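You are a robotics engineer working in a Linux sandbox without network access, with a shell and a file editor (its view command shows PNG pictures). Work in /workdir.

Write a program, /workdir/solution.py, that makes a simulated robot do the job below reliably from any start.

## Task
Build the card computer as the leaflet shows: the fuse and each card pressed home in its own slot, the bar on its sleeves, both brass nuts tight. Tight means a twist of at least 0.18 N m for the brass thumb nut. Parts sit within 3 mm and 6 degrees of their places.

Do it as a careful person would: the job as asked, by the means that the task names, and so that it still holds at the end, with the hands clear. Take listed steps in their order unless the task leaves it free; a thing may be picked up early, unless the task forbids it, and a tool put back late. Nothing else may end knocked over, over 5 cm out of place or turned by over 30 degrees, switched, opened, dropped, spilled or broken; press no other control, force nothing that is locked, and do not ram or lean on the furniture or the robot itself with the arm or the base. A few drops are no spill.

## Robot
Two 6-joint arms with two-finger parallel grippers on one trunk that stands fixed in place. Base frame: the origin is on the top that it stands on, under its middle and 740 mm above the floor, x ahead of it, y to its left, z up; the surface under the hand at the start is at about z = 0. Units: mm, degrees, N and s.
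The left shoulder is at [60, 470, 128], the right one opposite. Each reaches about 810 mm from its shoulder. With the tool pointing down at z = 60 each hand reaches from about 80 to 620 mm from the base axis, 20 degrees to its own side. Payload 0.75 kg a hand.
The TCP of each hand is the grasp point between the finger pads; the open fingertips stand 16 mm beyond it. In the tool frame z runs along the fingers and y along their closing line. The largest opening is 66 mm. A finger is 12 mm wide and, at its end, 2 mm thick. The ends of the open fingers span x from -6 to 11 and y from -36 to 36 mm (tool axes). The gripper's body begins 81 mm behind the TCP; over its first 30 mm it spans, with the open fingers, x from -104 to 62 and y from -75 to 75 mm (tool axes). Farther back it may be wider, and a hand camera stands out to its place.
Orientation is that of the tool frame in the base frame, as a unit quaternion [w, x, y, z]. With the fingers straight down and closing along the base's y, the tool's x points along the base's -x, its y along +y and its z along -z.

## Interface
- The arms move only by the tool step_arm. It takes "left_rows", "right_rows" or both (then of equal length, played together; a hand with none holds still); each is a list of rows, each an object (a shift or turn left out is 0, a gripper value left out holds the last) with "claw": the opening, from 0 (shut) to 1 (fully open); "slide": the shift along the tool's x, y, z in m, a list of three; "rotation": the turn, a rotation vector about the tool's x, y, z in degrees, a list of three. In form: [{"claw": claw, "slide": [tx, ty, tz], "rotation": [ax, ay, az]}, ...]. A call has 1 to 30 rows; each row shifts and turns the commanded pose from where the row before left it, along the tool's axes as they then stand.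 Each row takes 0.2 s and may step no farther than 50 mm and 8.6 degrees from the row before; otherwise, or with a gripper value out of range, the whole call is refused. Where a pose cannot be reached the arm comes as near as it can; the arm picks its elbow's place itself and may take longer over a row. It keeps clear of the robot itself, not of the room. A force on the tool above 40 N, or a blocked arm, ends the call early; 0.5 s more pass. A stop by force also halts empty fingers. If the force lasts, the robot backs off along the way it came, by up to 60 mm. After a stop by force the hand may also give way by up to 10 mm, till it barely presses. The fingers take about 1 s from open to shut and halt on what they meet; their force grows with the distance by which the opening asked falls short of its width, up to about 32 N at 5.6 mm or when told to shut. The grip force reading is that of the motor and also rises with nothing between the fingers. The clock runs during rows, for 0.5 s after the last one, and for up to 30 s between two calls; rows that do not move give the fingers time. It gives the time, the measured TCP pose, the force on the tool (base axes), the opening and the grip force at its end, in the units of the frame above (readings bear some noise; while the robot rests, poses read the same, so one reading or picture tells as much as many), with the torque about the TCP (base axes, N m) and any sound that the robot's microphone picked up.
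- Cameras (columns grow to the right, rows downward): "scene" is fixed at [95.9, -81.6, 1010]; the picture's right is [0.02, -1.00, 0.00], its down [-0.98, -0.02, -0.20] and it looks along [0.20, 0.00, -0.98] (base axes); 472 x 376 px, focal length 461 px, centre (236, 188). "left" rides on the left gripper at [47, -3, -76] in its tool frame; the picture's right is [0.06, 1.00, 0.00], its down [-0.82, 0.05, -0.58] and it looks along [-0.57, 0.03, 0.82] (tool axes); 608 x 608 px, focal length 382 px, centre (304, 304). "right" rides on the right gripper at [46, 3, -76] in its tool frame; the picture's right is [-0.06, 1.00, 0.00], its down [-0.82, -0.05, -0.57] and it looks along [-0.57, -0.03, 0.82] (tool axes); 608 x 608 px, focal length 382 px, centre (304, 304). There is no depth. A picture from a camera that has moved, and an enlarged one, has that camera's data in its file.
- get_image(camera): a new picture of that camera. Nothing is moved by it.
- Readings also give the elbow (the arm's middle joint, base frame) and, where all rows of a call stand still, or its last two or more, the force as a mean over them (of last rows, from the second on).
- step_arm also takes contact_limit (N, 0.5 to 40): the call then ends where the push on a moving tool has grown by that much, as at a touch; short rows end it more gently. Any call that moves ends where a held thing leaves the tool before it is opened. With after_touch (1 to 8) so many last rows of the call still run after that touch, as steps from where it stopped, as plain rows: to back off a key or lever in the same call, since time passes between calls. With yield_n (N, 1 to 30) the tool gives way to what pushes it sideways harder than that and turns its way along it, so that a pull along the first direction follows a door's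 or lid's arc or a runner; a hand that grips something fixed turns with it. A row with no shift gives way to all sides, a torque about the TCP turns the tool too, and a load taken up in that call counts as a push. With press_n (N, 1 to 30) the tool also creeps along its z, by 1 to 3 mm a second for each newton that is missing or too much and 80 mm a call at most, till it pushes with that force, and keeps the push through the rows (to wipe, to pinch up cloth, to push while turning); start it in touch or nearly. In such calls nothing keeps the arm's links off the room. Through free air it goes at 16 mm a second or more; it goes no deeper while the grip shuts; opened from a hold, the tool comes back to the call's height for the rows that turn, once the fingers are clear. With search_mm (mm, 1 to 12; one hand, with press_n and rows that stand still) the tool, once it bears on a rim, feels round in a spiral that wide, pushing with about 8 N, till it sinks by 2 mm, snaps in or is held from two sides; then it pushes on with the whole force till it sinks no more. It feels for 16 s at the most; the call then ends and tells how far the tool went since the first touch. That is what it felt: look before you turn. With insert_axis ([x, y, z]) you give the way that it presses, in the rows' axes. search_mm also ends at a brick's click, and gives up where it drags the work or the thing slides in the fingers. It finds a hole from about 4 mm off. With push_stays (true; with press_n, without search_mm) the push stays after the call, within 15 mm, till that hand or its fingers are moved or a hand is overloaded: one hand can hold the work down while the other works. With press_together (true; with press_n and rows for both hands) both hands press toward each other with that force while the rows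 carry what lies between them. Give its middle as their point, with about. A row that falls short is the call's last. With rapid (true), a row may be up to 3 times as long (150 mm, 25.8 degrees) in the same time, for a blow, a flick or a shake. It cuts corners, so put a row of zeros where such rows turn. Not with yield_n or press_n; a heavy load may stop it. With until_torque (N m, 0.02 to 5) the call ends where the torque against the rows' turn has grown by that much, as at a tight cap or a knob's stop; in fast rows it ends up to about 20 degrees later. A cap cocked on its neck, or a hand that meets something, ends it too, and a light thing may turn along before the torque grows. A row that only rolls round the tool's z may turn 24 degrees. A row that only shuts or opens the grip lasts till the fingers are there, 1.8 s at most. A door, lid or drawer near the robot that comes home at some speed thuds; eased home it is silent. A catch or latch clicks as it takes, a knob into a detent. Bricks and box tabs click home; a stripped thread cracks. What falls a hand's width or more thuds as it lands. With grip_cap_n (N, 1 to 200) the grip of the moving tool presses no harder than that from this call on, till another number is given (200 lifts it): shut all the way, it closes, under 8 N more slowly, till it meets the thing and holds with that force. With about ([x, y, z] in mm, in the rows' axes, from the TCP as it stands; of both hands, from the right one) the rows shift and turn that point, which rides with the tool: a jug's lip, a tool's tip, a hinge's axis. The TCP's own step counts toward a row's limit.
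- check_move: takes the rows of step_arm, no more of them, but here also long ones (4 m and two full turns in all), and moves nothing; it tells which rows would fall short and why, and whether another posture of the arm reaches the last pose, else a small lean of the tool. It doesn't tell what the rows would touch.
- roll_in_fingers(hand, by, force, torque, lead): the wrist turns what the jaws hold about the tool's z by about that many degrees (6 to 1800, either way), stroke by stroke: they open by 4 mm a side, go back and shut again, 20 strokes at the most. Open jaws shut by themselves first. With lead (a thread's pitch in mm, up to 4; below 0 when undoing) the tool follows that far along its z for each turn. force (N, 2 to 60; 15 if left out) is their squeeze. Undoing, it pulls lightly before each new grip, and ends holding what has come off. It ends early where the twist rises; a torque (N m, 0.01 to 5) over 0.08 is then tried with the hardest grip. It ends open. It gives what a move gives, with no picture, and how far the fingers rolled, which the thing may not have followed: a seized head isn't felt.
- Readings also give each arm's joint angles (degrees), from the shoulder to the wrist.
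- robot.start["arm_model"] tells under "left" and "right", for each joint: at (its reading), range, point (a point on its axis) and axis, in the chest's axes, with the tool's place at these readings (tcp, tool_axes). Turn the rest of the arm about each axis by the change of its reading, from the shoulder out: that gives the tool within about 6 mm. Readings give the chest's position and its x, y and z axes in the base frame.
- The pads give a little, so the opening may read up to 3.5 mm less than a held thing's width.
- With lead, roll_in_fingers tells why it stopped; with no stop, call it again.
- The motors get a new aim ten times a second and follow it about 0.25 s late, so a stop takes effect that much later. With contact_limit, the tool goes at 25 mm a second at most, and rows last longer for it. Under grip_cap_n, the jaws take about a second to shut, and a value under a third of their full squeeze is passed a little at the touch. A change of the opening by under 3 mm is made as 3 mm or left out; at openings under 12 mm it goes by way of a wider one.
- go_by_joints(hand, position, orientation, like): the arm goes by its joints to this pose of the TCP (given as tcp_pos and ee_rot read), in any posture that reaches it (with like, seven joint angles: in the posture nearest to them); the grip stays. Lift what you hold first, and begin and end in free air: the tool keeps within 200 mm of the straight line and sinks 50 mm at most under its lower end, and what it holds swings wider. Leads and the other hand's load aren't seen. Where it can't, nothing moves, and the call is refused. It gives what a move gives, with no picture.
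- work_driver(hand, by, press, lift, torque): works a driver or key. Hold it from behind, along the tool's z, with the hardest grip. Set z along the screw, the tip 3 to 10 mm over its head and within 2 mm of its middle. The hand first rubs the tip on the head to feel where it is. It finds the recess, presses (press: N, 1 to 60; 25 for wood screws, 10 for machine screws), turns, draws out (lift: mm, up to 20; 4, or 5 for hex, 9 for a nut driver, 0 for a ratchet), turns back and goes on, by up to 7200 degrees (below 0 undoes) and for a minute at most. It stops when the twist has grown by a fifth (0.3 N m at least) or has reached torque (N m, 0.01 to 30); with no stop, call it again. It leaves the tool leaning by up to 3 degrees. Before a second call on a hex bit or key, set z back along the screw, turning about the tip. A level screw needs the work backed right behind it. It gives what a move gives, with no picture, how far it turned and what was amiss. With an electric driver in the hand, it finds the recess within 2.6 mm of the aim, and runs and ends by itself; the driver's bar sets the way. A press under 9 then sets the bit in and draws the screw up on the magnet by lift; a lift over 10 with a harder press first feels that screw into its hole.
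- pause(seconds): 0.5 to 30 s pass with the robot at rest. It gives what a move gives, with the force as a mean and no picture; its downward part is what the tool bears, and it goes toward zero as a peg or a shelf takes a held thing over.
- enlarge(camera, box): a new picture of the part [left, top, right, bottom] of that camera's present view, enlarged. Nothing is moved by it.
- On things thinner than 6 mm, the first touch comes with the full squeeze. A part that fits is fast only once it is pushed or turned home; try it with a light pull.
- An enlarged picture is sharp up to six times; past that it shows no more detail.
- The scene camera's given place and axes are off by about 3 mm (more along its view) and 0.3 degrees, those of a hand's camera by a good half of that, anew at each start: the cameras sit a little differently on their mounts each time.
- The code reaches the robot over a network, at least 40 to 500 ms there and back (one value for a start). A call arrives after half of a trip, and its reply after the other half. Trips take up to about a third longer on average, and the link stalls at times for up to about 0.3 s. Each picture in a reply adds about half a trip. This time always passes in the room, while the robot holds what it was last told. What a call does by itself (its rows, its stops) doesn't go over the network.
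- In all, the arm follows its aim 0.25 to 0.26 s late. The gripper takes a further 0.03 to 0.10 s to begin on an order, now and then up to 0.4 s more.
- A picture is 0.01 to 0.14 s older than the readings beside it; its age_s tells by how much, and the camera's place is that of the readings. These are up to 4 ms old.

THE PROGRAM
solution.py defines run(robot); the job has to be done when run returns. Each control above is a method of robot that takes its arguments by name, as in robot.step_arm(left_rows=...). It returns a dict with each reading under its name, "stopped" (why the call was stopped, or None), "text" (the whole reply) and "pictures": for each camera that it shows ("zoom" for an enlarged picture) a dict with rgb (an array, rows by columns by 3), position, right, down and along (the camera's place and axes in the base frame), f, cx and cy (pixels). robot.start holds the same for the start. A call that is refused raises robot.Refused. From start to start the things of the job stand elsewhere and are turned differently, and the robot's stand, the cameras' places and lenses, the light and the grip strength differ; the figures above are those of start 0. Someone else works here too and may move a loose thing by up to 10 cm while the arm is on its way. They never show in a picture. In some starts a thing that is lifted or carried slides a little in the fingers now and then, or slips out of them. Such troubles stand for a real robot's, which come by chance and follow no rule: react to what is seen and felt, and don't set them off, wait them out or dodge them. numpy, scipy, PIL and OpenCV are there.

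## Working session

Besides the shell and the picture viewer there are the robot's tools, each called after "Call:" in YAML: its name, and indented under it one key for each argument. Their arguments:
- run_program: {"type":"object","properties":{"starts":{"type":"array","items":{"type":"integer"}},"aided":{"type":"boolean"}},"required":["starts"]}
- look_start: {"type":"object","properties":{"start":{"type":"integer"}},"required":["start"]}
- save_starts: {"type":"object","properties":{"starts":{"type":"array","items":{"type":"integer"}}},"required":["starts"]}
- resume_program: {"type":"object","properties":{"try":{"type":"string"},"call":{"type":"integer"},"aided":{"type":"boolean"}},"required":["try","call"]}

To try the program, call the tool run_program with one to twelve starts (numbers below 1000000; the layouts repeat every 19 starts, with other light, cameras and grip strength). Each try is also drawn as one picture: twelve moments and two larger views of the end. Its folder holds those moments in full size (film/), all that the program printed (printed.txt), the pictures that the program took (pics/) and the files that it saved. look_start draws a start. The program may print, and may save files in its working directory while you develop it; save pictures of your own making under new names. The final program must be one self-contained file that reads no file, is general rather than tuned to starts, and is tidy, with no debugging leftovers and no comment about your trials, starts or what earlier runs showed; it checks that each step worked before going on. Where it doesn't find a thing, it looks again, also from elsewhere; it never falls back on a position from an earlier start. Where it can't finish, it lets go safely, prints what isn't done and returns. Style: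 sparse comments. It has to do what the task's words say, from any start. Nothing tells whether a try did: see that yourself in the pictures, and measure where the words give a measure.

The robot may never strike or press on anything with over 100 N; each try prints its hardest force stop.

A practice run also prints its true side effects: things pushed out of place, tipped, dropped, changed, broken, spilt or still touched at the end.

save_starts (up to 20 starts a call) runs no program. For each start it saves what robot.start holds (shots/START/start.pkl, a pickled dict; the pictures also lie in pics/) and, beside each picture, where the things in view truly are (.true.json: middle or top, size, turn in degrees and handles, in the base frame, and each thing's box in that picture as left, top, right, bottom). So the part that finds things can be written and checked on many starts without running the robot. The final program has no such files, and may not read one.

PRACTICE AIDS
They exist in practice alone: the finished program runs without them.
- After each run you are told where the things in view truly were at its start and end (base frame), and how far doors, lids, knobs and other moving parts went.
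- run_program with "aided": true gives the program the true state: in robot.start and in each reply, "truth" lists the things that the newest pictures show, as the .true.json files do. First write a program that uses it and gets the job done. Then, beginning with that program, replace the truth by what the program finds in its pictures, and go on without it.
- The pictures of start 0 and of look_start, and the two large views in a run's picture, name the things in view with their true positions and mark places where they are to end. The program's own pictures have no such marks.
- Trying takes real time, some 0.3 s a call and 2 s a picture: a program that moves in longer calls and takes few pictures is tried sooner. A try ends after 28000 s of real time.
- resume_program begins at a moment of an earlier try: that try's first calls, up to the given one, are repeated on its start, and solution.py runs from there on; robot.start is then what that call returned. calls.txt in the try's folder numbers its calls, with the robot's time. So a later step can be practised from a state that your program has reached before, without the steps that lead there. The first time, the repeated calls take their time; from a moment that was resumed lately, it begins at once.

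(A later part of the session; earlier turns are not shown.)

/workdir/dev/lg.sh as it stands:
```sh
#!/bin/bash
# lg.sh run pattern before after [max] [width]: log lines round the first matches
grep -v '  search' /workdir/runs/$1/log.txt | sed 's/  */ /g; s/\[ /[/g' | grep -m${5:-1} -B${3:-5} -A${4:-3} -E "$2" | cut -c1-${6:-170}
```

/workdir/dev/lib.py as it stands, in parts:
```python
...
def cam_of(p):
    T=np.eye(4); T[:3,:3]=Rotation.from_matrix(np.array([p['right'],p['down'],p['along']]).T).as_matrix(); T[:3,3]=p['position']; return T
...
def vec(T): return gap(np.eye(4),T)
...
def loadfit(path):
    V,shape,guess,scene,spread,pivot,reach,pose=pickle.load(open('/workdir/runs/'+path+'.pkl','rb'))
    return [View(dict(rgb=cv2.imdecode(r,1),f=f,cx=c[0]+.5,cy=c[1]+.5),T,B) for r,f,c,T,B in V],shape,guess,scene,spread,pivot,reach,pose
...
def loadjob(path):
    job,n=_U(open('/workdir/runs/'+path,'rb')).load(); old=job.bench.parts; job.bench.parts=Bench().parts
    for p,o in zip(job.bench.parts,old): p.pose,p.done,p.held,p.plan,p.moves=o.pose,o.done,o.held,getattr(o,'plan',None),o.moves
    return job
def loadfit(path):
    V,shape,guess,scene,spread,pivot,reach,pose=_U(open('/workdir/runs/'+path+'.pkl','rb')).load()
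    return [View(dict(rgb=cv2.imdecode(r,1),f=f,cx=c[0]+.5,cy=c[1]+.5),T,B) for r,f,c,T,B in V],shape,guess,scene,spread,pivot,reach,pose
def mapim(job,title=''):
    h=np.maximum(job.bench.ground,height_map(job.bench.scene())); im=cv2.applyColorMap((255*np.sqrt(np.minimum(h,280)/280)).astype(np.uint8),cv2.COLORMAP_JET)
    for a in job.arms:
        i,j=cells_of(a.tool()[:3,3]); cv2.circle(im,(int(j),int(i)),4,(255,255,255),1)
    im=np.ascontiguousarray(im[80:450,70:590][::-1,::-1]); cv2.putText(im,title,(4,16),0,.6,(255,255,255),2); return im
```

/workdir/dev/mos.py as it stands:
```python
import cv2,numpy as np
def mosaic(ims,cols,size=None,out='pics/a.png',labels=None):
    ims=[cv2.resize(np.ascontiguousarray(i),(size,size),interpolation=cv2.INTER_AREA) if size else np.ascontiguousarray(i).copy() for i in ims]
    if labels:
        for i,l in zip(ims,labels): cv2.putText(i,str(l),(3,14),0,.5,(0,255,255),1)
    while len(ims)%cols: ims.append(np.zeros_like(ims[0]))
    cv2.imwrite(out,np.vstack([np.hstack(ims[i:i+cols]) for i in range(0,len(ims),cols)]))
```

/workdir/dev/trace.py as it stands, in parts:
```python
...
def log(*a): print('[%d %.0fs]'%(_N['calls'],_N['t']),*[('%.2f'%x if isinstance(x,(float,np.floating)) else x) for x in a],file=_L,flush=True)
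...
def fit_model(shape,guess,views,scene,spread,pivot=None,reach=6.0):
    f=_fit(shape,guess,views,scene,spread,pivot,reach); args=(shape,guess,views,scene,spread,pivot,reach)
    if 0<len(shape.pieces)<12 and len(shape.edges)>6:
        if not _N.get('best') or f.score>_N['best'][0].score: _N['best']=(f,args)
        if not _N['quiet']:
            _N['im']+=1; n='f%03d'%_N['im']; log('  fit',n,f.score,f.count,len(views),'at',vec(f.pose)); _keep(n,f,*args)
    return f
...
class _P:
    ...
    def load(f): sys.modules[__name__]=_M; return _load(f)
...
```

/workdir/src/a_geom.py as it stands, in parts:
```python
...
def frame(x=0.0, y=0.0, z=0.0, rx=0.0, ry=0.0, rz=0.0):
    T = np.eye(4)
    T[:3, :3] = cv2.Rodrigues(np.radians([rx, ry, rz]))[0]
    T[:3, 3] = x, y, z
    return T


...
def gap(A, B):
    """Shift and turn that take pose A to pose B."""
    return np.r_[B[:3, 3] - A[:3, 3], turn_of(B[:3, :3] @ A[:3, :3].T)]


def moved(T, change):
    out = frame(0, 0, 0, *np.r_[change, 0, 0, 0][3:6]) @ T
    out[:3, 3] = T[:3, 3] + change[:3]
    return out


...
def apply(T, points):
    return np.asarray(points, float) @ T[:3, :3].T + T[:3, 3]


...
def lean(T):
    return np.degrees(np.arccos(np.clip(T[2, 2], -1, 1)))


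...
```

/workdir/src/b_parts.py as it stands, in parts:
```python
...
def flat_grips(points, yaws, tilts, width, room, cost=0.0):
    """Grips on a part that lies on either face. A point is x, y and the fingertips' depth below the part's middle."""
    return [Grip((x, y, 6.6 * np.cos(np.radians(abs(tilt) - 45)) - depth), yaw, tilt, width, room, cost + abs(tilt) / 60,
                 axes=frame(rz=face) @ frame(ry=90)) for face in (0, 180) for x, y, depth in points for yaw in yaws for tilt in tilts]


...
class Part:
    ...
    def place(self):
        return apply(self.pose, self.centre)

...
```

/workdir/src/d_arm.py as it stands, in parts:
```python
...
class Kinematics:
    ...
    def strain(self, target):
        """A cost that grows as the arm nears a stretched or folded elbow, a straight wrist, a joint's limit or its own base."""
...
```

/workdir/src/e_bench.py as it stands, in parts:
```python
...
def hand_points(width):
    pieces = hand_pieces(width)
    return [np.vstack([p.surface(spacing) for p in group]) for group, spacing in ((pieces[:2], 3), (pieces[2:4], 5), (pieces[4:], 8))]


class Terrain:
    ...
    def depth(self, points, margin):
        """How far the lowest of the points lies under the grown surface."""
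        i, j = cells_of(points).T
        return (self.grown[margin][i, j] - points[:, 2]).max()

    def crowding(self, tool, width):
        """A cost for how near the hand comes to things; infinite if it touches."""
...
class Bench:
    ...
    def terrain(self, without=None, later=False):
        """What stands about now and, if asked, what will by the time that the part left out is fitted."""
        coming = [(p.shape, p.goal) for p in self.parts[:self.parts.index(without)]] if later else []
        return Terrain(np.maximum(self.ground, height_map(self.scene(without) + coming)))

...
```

```bash
cd /workdir; cat > dev/sm.sh <<'E'
#!/bin/bash
# sm.sh run : compact summary per start
for d in /workdir/runs/$1_start*; do echo "== ${d##*start} $(tail -1 $d/log.txt | cut -c1-14)"; sed 's/  */ /g; s/\[ /[/g' $d/log.txt | awk '
/FETCH/{printf "%s%s:", (n++?" | ":""), substr($4,1,3); m="f"}
/INSERT/{m="i"} /PRESS/{m="p"} /SET DOWN/{m="s"; printf " set"} /SCREW/{m="w"; printf " screw"}
/ lower /&&(m=="i"||m=="p"){for(i=1;i<=NF;i++) if($i=="left") printf " %s%s", m, (m=="p"?$(i+1)-4:$(i+1))}
/ home False/{printf " NOTHOME"} /pressed False/{printf " NOTPRESSED"}
/TROUBLE/{s=$0; sub(/.*TROUBLE in [a-z_]* /,"",s); printf " !%s%s", $1, substr(s,1,45)}
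/STOP/&&!/torque grew/{printf " STOP%s", $1} /TEXT/{printf " TEXT%s", $1} /Error/{printf " %s",$0}
END{print ""}'; done
E
chmod +x dev/sm.sh; dev/sm.sh 038; grep -h -E 'lower' runs/038_start{13,16}/log.txt | sed 's/  */ /g; s/\[ /[/g' | grep -v 'left -\?0\.[0-9] F [0-9/ -]\{10,34\}\[' | cut -c1-200 | head -16
```

```text
== 0 
vid: i-1.0 p-1.2 | sou: i-1.1 p-1 | fus: ![182the fuse is out of reach
== 10 [357 649s]   p
vid: i22.6 i-0.2 p-0.6 | sou: i-1.0 p-0.9 | fus: set | fus: i-0.6 p-1.1
== 13 
vid: i0.2 p-0.6 | sou: i-0.8 p-0.4 | fus: ![181the fuse is out of reach
== 15 [341 535s]   p
vid: i26.8 i27.8 i0.3 p-0.6 | sou: i-0.7 p-0.4 | fus: set | fus: i-0.2 p-0.9
== 16 
vid: i4.8 p5.7 NOTPRESSED p5.6 NOTPRESSED ![119the video card doesn't go home p5.3 NOTPRESSED | vid: i-0.2 p0.2 | sou: i-0.8 p0 | fus: ![317the fuse is out of reach | fus: ![443the fuse is out of reach | fus: ![472the fuse is out of reach
== 9 [298 573s]   p
vid: i-0.6 STOP[102 p-0.5 | sou: i-0.7 p-0.4 | fus: set | fus: i-0.5 p-0.7
[42 92s] lower 5 [1. 0.4 1.4 0.2 -0.1 -0. ] left -1.4 F 103/2 97/2 91/-0 86/2 81/2 [1.5 0.6]
[75 139s] lower 14 [-0.2 -0.1 -0.3 -0.2 -0.1 -0.1] left 0.2 F 126/2 122/1 121/2 119/3 117/1 113/3 107/3 100/2 95/7 94/9 93/10 93/14 88/18 88/8 [3.1 2.6]
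[99 180s] lower 12 [-1.1 0.6 -3.9 0.3 0.3 0.1] left 3.4 F 114/2 111/2 106/9 105/6 105/16 105/15 105/21 105/25 105/23 105/27 105/30 105/6 [-3.2 -3.6]
[154 269s] lower 14 [-0.4 1.4 0.1 0.8 0.1 -0.1] left -0.8 F 124/2 121/2 115/2 112/2 108/3 101/2 98/2 96/12 95/9 94/10 93/16 93/17 89/20 90/10 [-3.8 5.5]
[176 308s] lower 10 [-0.1 -0.1 -4. -0.1 0.2 -0.1] left 3.6 F 116/2 111/3 106/4 106/15 106/11 106/16 105/20 105/19 105/31 106/3 [1.4 1.6]
[75 132s] lower 13 [-1.1 2.1 -4.8 -0.2 0.3 -0.1] left 4.8 F 128/2 123/3 120/2 118/3 114/2 109/3 103/4 97/5 95/15 95/16 95/20 95/24 95/10 [2.2 -1.7]
[97 162s] lower 10 [-0.1 -0.1 -9.9 -0.1 0.3 -0.3] left 9.7 F 117/2 112/6 111/20 111/15 111/21 111/23 111/28 111/30 111/31 111/8 [-1.9 -0.7]
[114 184s] lower 8 [-0.4 -0.2 -9.8 -0.3 0.2 -0.4] left 9.6 F 116/2 111/4 111/18 111/18 111/23 111/28 111/33 111/3 [4.7 2.6]
[173 288s] lower 9 [-0.7 0.3 -9.5 0.1 0.3 -0.1] left 9.3 F 117/3 112/2 111/18 111/16 111/17 111/23 111/26 111/30 111/9 [2.1 -0.1]
[219 347s] lower 12 [-1.1 0.6 0.3 0. 0.3 -0.2] left -0.2 F 126/4 123/3 120/2 116/2 110/4 102/2 96/5 93/17 93/17 91/13 89/19 89/12 [0.4 1.8]
[239 374s] lower 9 [-0.6 0.2 -4.3 -0.2 0.3 0. ] left 4.2 F 121/3 115/2 110/4 106/16 106/14 106/16 106/24 106/31 106/12 [4. 3.5]
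[259 406s] lower 6 [-0. 0.6 2.2 0.2 -0.1 -0. ] left -2.2 F 104/1 97/2 92/2 85/3 84/2 81/1 [1.2 1.8]
[290 450s] lower 13 [-0.9 1.2 0.9 0.3 0.1 -0.2] left -0.8 F 126/2 121/2 119/2 117/1 115/1 108/2 100/2 95/4 94/18 93/11 91/15 87/15 87/12 [-0.6 -3.8]
[312 480s] lower 10 [-0.2 1.1 -4.2 0.4 0.2 0. ] left 4.0 F 115/3 110/3 106/9 106/12 106/18 106/20 106/25 106/23 106/32 106/8 [2.2 1.6]
```

```bash
cd /workdir; dev/lg.sh 038_start9 'STOP' 4 2 1 220; dev/lg.sh 038_start15 'INSERT video' 0 16 1 200; dev/lg.sh 038_start10 'INSERT video' 0 10 1 200;  awk '$1>=95 && $1<=103 {printf "%d trail", $1; for(i=4;i<=9;i++) printf " %5.1f", $i-$(i+6); printf "  F %5.1f %5.1f %5.1f  p %5.1f %5.1f %5.1f\n",$16,$17,$18,$22,$23,$24}' runs/038_start9/joints.txt
```

```text
[82 172s] lift 5 [0.4 0.7 31.4 -0.5 0.8 -0.1]
[82 172s] PRESS video card
[86 177s] claw 0 0.00 24.10
[90 187s] settle True 4 [0.9 -0.3 1.3 0.1 -0.3 -0.1]
[102 205s] STOP stopped in row 2 (right hand): the force on the tool passed its limit at 40 N (the readings are from after the stop); the commande
[102 205s] lower 12 [-0.8 0.5 -4.2 -0. 0.4 -0.2] left 3.5 F 117/2 114/3 109/2 106/8 106/12 105/19 105/24 105/19 105/22 105/26 105/29 106/0 [-4.1 -4.1]
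[106 212s] lift 4 [0.4 0.3 31.9 -0.4 0.4 -0.1]
[49 100s] INSERT video card
[52 112s] watch True [-133.3 151.1 196.3]
[55 112s] inspect f001 0.84 267 2 held moved [-0.3 -0.1 0.9 -0.4 -0.3 -0.1] at [15.4 1.6 69.3 -0.4 0.8 0.3]
[58 120s] settle True 3 [0.5 -0.8 -2.2 -0.4 0.2 -0. ]
[61 120s] inspect f002 0.76 271 2 held moved [1.4 0.1 -0. 0.1 -0.2 0.2] at [15.4 -0.5 56.8 0.6 -0.2 -0.2]
[73 134s] lower 12 [-0.3 2.1 -26.8 0.2 -0.1 0.5] left 26.8 F 130/2 124/0 123/1 123/2 122/3 121/8 121/8 119/11 119/14 119/14 119/16 119/9 [0.7 -3.3]
[77 140s] lift 4 [-0.5 0.8 18.8 -0.4 0.7 0.3]
[80 140s] inspect f003 0.80 276 2 held moved [-0.7 -0.2 -1.1 0.2 -0.9 0.1] at [15.5 -0.1 60.7 0.3 0.6 -0.2]
[84 150s] settle True 4 [0.9 0.2 -0.3 0.2 0.3 0.1]
[87 150s] inspect f004 0.85 277 2 held moved [-0.6 0. 0.8 -0.1 -0.1 -0.2] at [15.1 0.6 54.8 -0.1 -0.2 0.2]
[99 164s] lower 12 [-1.4 -0.1 -27.8 -0.2 0.4 0.3] left 27.8 F 129/2 125/2 125/-0 124/-2 124/1 121/-1 120/2 119/14 119/13 119/15 119/14 119/6 [1.4 0. ]
[103 169s] lift 4 [0.1 1.1 19.9 -0.5 0.6 0.2]
[106 169s] inspect f005 0.85 264 2 held moved [-0.1 0. -0.4 0. -0.5 -0. ] at [16.8 1.2 62. 0.1 0.2 -0. ]
[107 173s] settle True 1 [-0.3 -0.2 -1.3 -0.4 -0.1 -0. ]
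[109 173s] inspect f006 0.82 267 2 held moved [-0. -0. 0.1 -0.1 0.2 0.1] at [17.4 0.1 56.4 0.2 0.1 -0.1]
[129 197s] lower 20 [-0. -0.2 -0.1 0. 0. 0.1] left 0.3 F 119/14 119/10 119/10 119/12 117/2 103/5 98/7 97/17 97/15 97/18 97/22 97/22 91/15 91/20 [-5. -7.1]
[135 205s] lift 5 [0.2 -0.4 31.4 -0.5 0.5 0.3]
[48 106s] INSERT video card
[51 118s] watch True [-89.2 181.2 199. ]
[54 118s] inspect f001 0.86 225 2 held moved [0.8 -0.3 -0.6 0.6 -0.1 -0.3] at [16.9 -1.4 73.8 -0.2 -0.4 0.4]
[57 126s] settle True 3 [-0.2 -0.6 -0.6 0.1 0.2 -0.1]
[60 126s] inspect f002 0.84 238 2 held moved [0.4 0.1 0.2 -0.2 0.1 0.1] at [16. -0. 55.3 -0.1 -0. 0.1]
[73 144s] lower 13 [-2.1 5.2 -22.7 0.3 -0.1 0.5] left 22.6 F 129/2 126/2 123/1 121/2 119/11 119/10 115/10 115/14 114/15 114/13 114/13 114/13 114/12 [-0.5 -6.7]
[78 152s] lift 5 [0.3 -0.3 24.7 -0.6 0.4 0.2]
[81 152s] inspect f003 0.85 255 2 held moved [-0.3 -0. -1.5 -1.2 -5.5 0.1] at [16.7 0.1 62.8 4.7 1.5 -0.1]
[86 165s] settle True 5 [-0.3 -0.7 -0.7 0.1 0.1 -0.2]
[89 165s] inspect f004 0.82 241 2 held moved [0.4 0.1 0.7 0.4 0.2 0. ] at [16.7 0.2 55.1 -0.2 -0.5 0.1]
[102 185s] lower 13 [-0.4 0.3 0.3 -0. -0. 0.2] left -0.2 F 128/2 125/1 122/3 120/0 118/2 111/3 106/4 98/2 96/16 95/10 94/13 90/14 90/6 [0.5 -2.9]
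95 trail   0.1   1.1   0.7   0.3   0.1   0.2  F  -0.7  -1.3  12.4  p  17.7   5.5 105.6
96 trail   0.1   1.6   0.8   0.3   0.2   0.2  F   2.3   3.1  18.9  p  17.6   5.3 105.4
97 trail   0.1   2.0   1.0   0.3   0.1   0.2  F   3.0   3.0  23.8  p  17.6   5.3 105.4
98 trail   0.0   2.4   1.2   0.3   0.0   0.3  F  -2.2  -3.4  19.3  p  17.0   5.4 105.3
99 trail  -0.1   2.9   1.2   0.3  -0.0   0.2  F  -2.3  -3.4  22.0  p  16.0   5.3 105.3
100 trail  -0.1   3.3   1.5   0.2  -0.2   0.2  F  -2.5  -3.7  25.7  p  16.0   5.3 105.2
101 trail  -0.1   3.7   1.7   0.2  -0.3   0.2  F  -4.1  -4.1  29.1  p  16.0   5.3 105.1
102 trail   0.0   0.0   0.0   0.0   0.0   0.0  F   1.3   1.5   0.5  p  16.8   5.5 105.8
103 trail   0.0  -1.0  -0.2   0.1  -0.0  -0.0  F  -2.2  -2.3  -2.2  p  17.4   6.3 109.0
```

```bash
cd /workdir/dev; cat > t16.py <<'E'
from lib import *
B=Bench()
for run,n in [('038_start15',2),('038_start15',4),('038_start15',6),('038_start10',2),('038_start10',4),('038_start16',2),('038_start13',2),('038_start9',2),('038_start0',2)]:
    V,shape,guess,scene,spread,pivot,reach,pose=loadfit(f'{run}/f{n:03d}')
    out=[vec(pose)[[0,1,5]]]
    for v in V:
        f=fit_model(shape,pose,[v],scene,[1,1.5,1,.5,.5,.5],pivot,3); out.append(vec(f.pose)[[0,1,5]])
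    print(run[4:],n,*out)
    for v in V:
        f=fit_model(B.board,np.eye(4),[v],scene[1:]+[(shape,pose)],[1,1,1,.2,.2,.2],frame(16,0,50),2.5); print('      board %.2f %d'%(f.score,f.count),gap(frame(16,0,50),f.pose@frame(16,0,50)),end='')
    print()
E
python3 t16.py; grep -c locate ../runs/038_start15/log.txt
```

```text
start15 2 [15.39 -0.52 -0.19] [14.6  -1.54 -0.69] [16.03 -0.09 -0.1 ]
      board 0.83 808 [-0.    0.03  0.16 -0.13 -0.   -0.02]      board 0.84 938 [-0.07 -0.03  0.27 -0.03 -0.04 -0.03]
start15 4 [15.13  0.61  0.17] [14.3  -0.47 -0.34] [15.44  0.73  0.16]
      board 0.84 796 [-0.01  0.03  0.06 -0.09 -0.   -0.02]      board 0.84 926 [-0.06  0.09  0.24  0.01 -0.01 -0.03]
start15 6 [17.42  0.08 -0.07] [17.27 -0.23 -0.07] [17.82  0.16 -0.12]
      board 0.83 800 [ 0.04  0.02 -0.01 -0.05  0.05  0.01]      board 0.84 939 [-0.04  0.06  0.27 -0.06 -0.01 -0.03]
start10 2 [15.96 -0.01  0.08] [15.93  0.18 -0.08] [16.36 -0.53  0.08]
      board 0.80 848 [-0.02  0.01  0.05 -0.03 -0.02 -0.01]      board 0.82 936 [ 0.02  0.03  0.04 -0.    0.    0.05]
start10 4 [16.65  0.15  0.11] [16.8   0.86 -0.23] [17.11 -0.74  0.02]
      board 0.81 832 [-0.01  0.04  0.09 -0.09 -0.02 -0.01]      board 0.82 932 [-0.02  0.02 -0.04 -0.02 -0.02  0.05]
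start16 2 [15.4  -0.34 -0.19] [15.45 -0.4  -0.19] [16.21 -0.67 -0.36]
      board 0.79 702 [-0.03  0.02  0.03 -0.09 -0.04  0.01]      board 0.80 929 [ 0.06 -0.07 -0.07 -0.09 -0.03 -0.01]
start13 2 [16.   -0.77  0.04] [15.9  -0.62 -0.05] [15.86 -1.12  0.08]
      board 0.81 788 [ 0.05 -0.   -0.01  0.02  0.05  0.  ]      board 0.82 891 [ 0.07 -0.11 -0.03  0.05  0.01  0.05]
start9 2 [16.15  0.32  0.01] [15.97  0.24 -0.05] [16.48 -0.02 -0.01]
      board 0.82 823 [ 0.01 -0.    0.04 -0.01  0.01  0.  ]      board 0.81 859 [-0.05  0.14  0.36  0.03 -0.03  0.02]
start0 2 [15.35  0.54 -0.1 ] [14.97  0.98 -0.17] [15.61 -0.47 -0.19]
      board 0.85 606 [ 0.01  0.01  0.1  -0.02 -0.01  0.01]      board 0.81 944 [ 0.02 -0.18 -0.04 -0.04 -0.01  0.06]
6
```

View /workdir/runs/038_start15/f004.jpg

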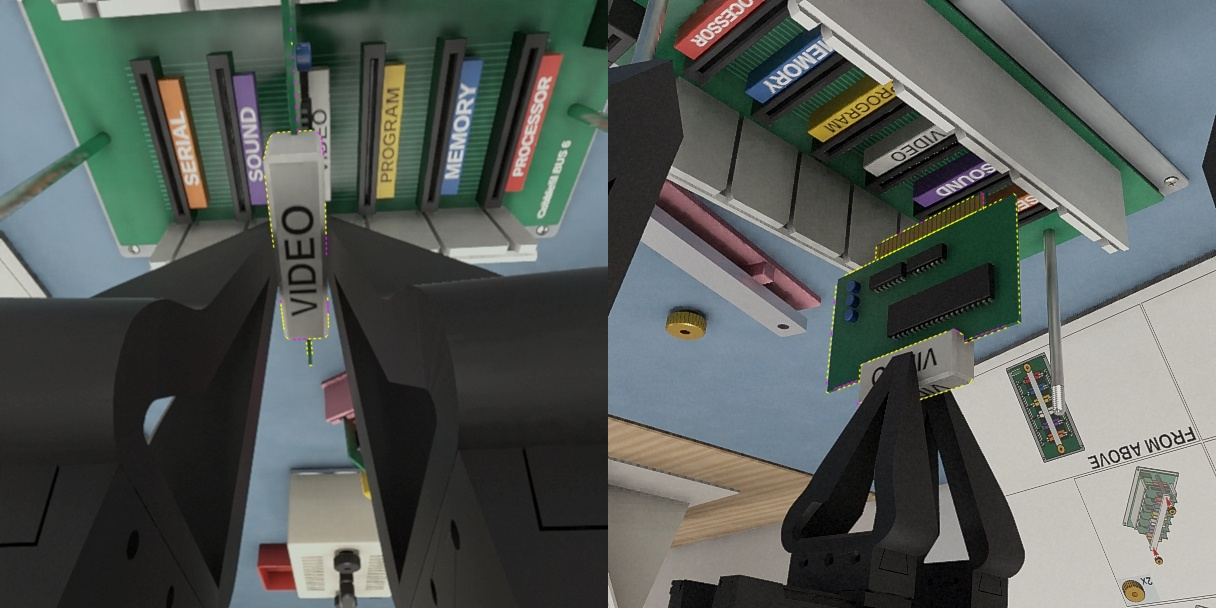

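```bash
cd /workdir/dev; cat > t17.py <<'E'
from lib import *
ims=[]
for s in (0,13,16):
    job=loadjob(f'038_start{s}/job_f.pkl'); p=job.bench.parts[6]
    for c in job.bench.parts[2:6]: c.pose=c.goal
    ter=job.bench.terrain(p); print(s,'fuse',p.place(),'blades',-p.pose[:3,2],'normal',p.pose[:3,0])
    for arm in job.arms:
        r=[(arm.strain(p.pose@g.pose),ter.crowding(p.pose@g.pose,g.opening),i) for i,g in enumerate(p.grips) if (p.pose@g.pose)[2,2]<-.4]
        ok=[x for x in r if x[0]<np.inf]; print('  ',arm.side,len(r),'reach',len(ok),'free',sum(x[1]<np.inf for x in r),'both',sum(x[1]<np.inf for x in ok))
        d=[([round(float(ter.depth(apply(p.pose@p.grips[i].pose,g),m))) for g,m in zip(hand_points(round(p.grips[i].opening)),(0,2,4))],round(c),i,round(180-lean(p.pose@p.grips[i].pose))) for c,_,i in ok]
        print('     ',sorted(d,key=lambda x:max(x[0]))[:5])
    ims.append(mapim(job,str(s))[40:330,60:440])
cv2.imwrite('/tmp/m.png',np.hstack(ims))
E
python3 t17.py
```

```text
0 fuse [66.38 73.25  0.71] blades [-0.03  0.98 -0.2 ] normal [ 0.01 -0.2  -0.98]
   right 76 reach 38 free 0 both 0
      [([3, 7, -8], 3, 58, 7), ([3, 9, -24], 6, 80, 12), ([3, 12, -4], 1, 59, 2), ([3, 17, -22], 3, 79, 7), ([3, 19, 1], 0, 60, 3)]
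   left 76 reach 46 free 0 both 0
      [([1, -25, -11], 0, 84, 32), ([1, -23, -2], 0, 85, 37), ([2, -29, -26], 0, 82, 22), ([2, -27, -19], 0, 83, 27), ([3, -25, -4], 0, 54, 27)]
13 fuse [118.02  77.44   6.39] blades [-0.18 -0.97  0.14] normal [-0.02 -0.14 -0.99]
   right 78 reach 29 free 4 both 0
      [([-6, 6, 0], 5, 55, 2), ([-5, 15, 8], 2, 83, 7), ([-5, 18, 7], 2, 54, 7), ([0, 23, -11], 4, 153, 22), ([-5, 26, 12], 1, 53, 12)]
   left 78 reach 36 free 4 both 0
      [([-4, -37, 4], 6, 58, 13), ([-4, -30, 9], 5, 79, 13), ([-5, -26, 10], 3, 59, 18), ([0, 10, -5], 4, 152, 13), ([-5, -14, 11], 2, 60, 23)]
16 fuse [108.3   24.76  10.29] blades [-0.95  0.3   0.05] normal [-0.03  0.05 -1.  ]
   right 78 reach 70 free 0 both 0
      [([64, 27, 35], 4, 124, 28), ([64, 30, 17], 0, 125, 18), ([64, 30, 14], 1, 137, 18), ([65, 31, 0], 0, 126, 9), ([65, 35, 1], 1, 136, 9)]
   left 78 reach 0 free 0 both 0
      []
```

View /tmp/m.png

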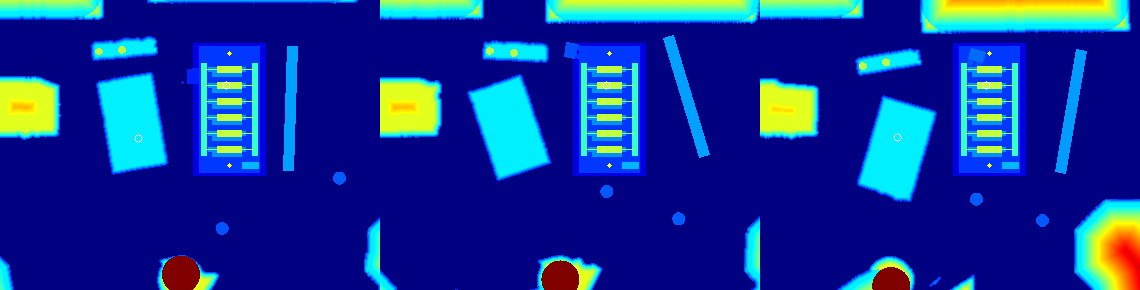

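```bash
cd /workdir/dev; cat > t17.py <<'E'
from lib import *
for s,centre in ((13,None),(16,None),(0,(62,76.5,7.3))):
  for cards in (0,1):
    job=loadjob(f'038_start{s}/job_s.pkl'); p=job.bench.parts[6]
    if centre: p.pose=moved(p.pose,np.array(centre)-p.place())
    for c in job.bench.parts[:6*cards]: c.pose=c.goal
    ter=job.bench.terrain(p); print(s,'cards',cards,'fuse',p.place(),'blades',-p.pose[:3,2])
    G=[(('w',x,yaw,t),g) for x in (-11,-16,-6) for yaw in (0,180,15,-15,165,195) for t in range(-55,56,5) for g in flat_grips([(x,0,3.2)],(yaw,),(t,),29,12)]
    G+=[(('l',y,yaw,t),g) for y in (-8.5,8.5) for yaw in (-90,90,-75,75,-105,105) for t in range(-55,56,5) for g in flat_grips([(-4.3,y,3.2)],(yaw,),(t,),33,12)]
    for arm in job.arms:
        d=[]
        for n,g in G:
            T=p.pose@g.pose
            if T[2,2]<-.4 and (c:=arm.strain(T))<np.inf:
                d.append(([round(float(ter.depth(apply(T,q),m))) for q,m in zip(hand_points(round(g.opening)),(0,2,4))],round(c),n,round(180-lean(T))))
        print('  ',arm.side,sum(max(x[0])<=0 for x in d),sorted(d,key=lambda x:max(x[0][0]+3,*x[0][1:]))[:3])
E
python3 t17.py; for s in 9 10 15; do grep -h 'plan fuse' ../runs/038_start$s/log.txt | sed 's/  */ /g; s/\[ /[/g'; done
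```

```text
13 cards 0 fuse [118.02  77.44   6.39] blades [-0.18 -0.97  0.14]
   right 18 [([-5, -7, -5], 2, ('w', -11, -15, -15), 8), ([-5, -39, -43], 5, ('w', -11, 165, 10), 3), ([-5, -9, -42], 2, ('w', -11, 165, 15), 8)]
   left 5 [([-4, -10, -6], 6, ('w', -6, -15, 10), 18), ([-3, -8, -9], 7, ('w', -16, -15, 5), 13), ([-4, -8, 3], 7, ('w', -11, 165, -5), 13)]
13 cards 1 fuse [118.02  77.44   6.39] blades [-0.18 -0.97  0.14]
   right 9 [([-5, -7, -5], 2, ('w', -11, -15, -15), 8), ([-5, -39, -5], 5, ('w', -11, 165, 10), 3), ([-5, -5, -21], 3, ('w', -16, 180, 15), 7)]
   left 2 [([-4, -10, -6], 6, ('w', -6, -15, 10), 18), ([-3, -8, -9], 7, ('w', -16, -15, 5), 13), ([-4, -8, 3], 7, ('w', -11, 165, -5), 13)]
[184 348s] plan fuse 9.40 right False pick [31.1 20.8 106.9 29.3 46.6 82.2] lean 23 put [9.2 -6.3 145.5 24.8 49.8 53.8] lean 20 [-94.7 -281.2 4.4 -23.5 87.8 23.5]
[227 434s] plan fuse 1.37 right True pick [27.5 8. 128.8 -0.5 67.3 -0.1] lean 25 put [94.6 22.8 125.2 -71.9 71.3 147.2] lean 65 
[248 448s] plan fuse 10.16 right False pick [73.7 39.3 73. -7.9 77.6 -10.9] lean 13 put [26.9 -5.6 141.7 0.6 48.6 -0.3] lean 5 [-94.9 -280.1 4.4 -23.5 87.8 23.5]
[284 518s] plan fuse 1.44 right True pick [27.6 12. 125.2 -0.1 72.3 0.8] lean 30 put [93. 20.4 124.8 -68.4 67.8 143.7] lean 60 
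[230 348s] plan fuse 2.60 right False pick [31.5 34.8 79.7 11.1 62.5 83.6] lean 9 put [21.6 -5.6 141.2 2.7 37.9 -4.6] lean 5 [-48.2 -278.5 4.4 -23.5 87.8 23.5]
[268 418s] plan fuse 1.44 right True pick [24.3 17.2 116.5 -1. 74.8 0.1] lean 30 put [92.8 19. 125.5 -67.4 66. 145. ] lean 60 Traceback (most recent call last):
  File "/workdir/dev/t17.py", line 7, in <module>
    ter=job.bench.terrain(p); print(s,'cards',cards,'fuse',p.place(),'blades',-p.pose[:3,2])
                                                           ~~~~~~~^^
  File "/workdir/src/b_parts.py", line 126, in place
    return apply(self.pose, self.centre)
  File "/workdir/src/a_geom.py", line 67, in apply
    return np.asarray(points, float) @ T[:3, :3].T + T[:3, 3]
                                       ~^^^^^^^^
TypeError: 'NoneType' object is not subscriptable
```

```bash
cd /workdir/dev; sed -i "s/for s,centre in ((13,None),(16,None),(0,(62,76.5,7.3))):/for s,centre in ((16,None),(0,(62,76.5,7.3))):/; s/job=loadjob(f'038_start{s}\/job_s.pkl'); p=job.bench.parts\[6\]/job=loadjob(f'038_start{s}\/job_s.pkl'); p=job.bench.parts[6]; p.pose=loadjob(f'038_start{s}\/job_f.pkl').bench.parts[6].pose if s==0 else frame(112,22,13.9,rz=-23)@frame(ry=90)@frame(z=-4.3)/" t17.py; python3 t17.py; grep -h found ../runs/038_start16/log.txt | grep -o 'fus[^s]*'; grep -h found ../runs/035_start16/log.txt | grep -o 'fus[^s]*'; ls ../runs/038_start16/pics | head -20 | tr '\n' ' '
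```

```text
16 cards 0 fuse [117.62  19.62  13.9 ] blades [-0.92  0.39 -0.  ]
   right 10 [([-3, -19, -6], 0, ('w', -6, -15, -20), 20), ([-3, -21, -3], 0, ('w', -6, -15, -15), 15), ([-3, -23, -3], 0, ('w', -6, -15, -10), 10)]
   left 0 []
16 cards 1 fuse [117.62  19.62  13.9 ] blades [-0.92  0.39 -0.  ]
   right 0 [([33, 26, 24], 0, ('l', -8.5, -105, -15), 15), ([33, 27, 12], 0, ('l', -8.5, -105, -10), 10), ([34, 28, 33], 1, ('l', -8.5, -90, -20), 20)]
   left 0 []
0 cards 0 fuse [62.  76.5  7.3] blades [-0.03  0.98 -0.2 ]
   right 7 [([-6, -7, -27], 2, ('w', -6, 0, 10), 2), ([-5, -18, -16], 4, ('w', -6, 0, 5), 7), ([-5, -12, -40], 3, ('w', -6, 180, -5), 7)]
   left 32 [([-6, -7, -27], 4, ('w', -6, 0, 10), 2), ([-5, -35, -2], 0, ('w', -11, 180, 10), 22), ([-5, -17, -21], 0, ('w', -16, 180, 5), 17)]
0 cards 1 fuse [62.  76.5  7.3] blades [-0.03  0.98 -0.2 ]
   right 6 [([-6, -7, -9], 2, ('w', -6, 0, 10), 2), ([-5, -18, -26], 4, ('w', -6, 0, 5), 7), ([-5, -12, -28], 3, ('w', -6, 180, -5), 7)]
   left 80 [([-6, -31, -17], 0, ('w', -11, 180, 20), 32), ([-6, -29, -9], 0, ('w', -11, 180, 25), 37), ([-6, -7, -9], 4, ('w', -6, 0, 10), 2)]
fusNone 
fus[108  25  10] 
fusNone 
fusNone 
fusNone 
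fus[106  22  14] 
fus[107  22  14] 
fus[106  22  14] 
fus[108  23  12] 
fus[108  23  12] 
fus[108  22  11] 
fus[107  22  13] 
fus[108  25  10] 
000_left.json 000_left.png 000_right.json 000_right.png 000_scene.json 000_scene.png 006_right.json 006_right.png 008_right.json 008_right.png 011_right.json 011_right.png 013_right.json 013_right.png 016_right.json 016_right.png 018_right.json 018_right.png 021_right.json 021_right.png 
```

```bash
cd /workdir/dev; cat > t18.py <<'E'
from lib import *
import json
s=16; job=loadjob(f'038_start{s}/job_s.pkl'); ims=[]
for f in sorted(glob.glob(f'/workdir/runs/038_start{s}/pics/0[0-5]*.json'))[3:16]:
    d=json.load(open(f)); im=cv2.imread(f[:-4]+'png'); C=cam_of(d if 'position' in d else d['camera'])
    side='left' if 'left' in f else 'right'; arm=job.arms[side=='left']
    l=apply(inv(arm.world@C),[110,22,14]); u,v=l[:2]/l[2]*382+304
    if l[2]>0 and 0<u<608 and 0<v<608: ims.append(cv2.resize(cv2.getRectSubPix(im,(130,130),(u,v)),(260,260),interpolation=cv2.INTER_CUBIC))
cv2.imwrite('/tmp/m.jpg',np.hstack(ims[:6]))
E
python3 t18.py 2>&1 | tail -3
```

```text
(no output)
```

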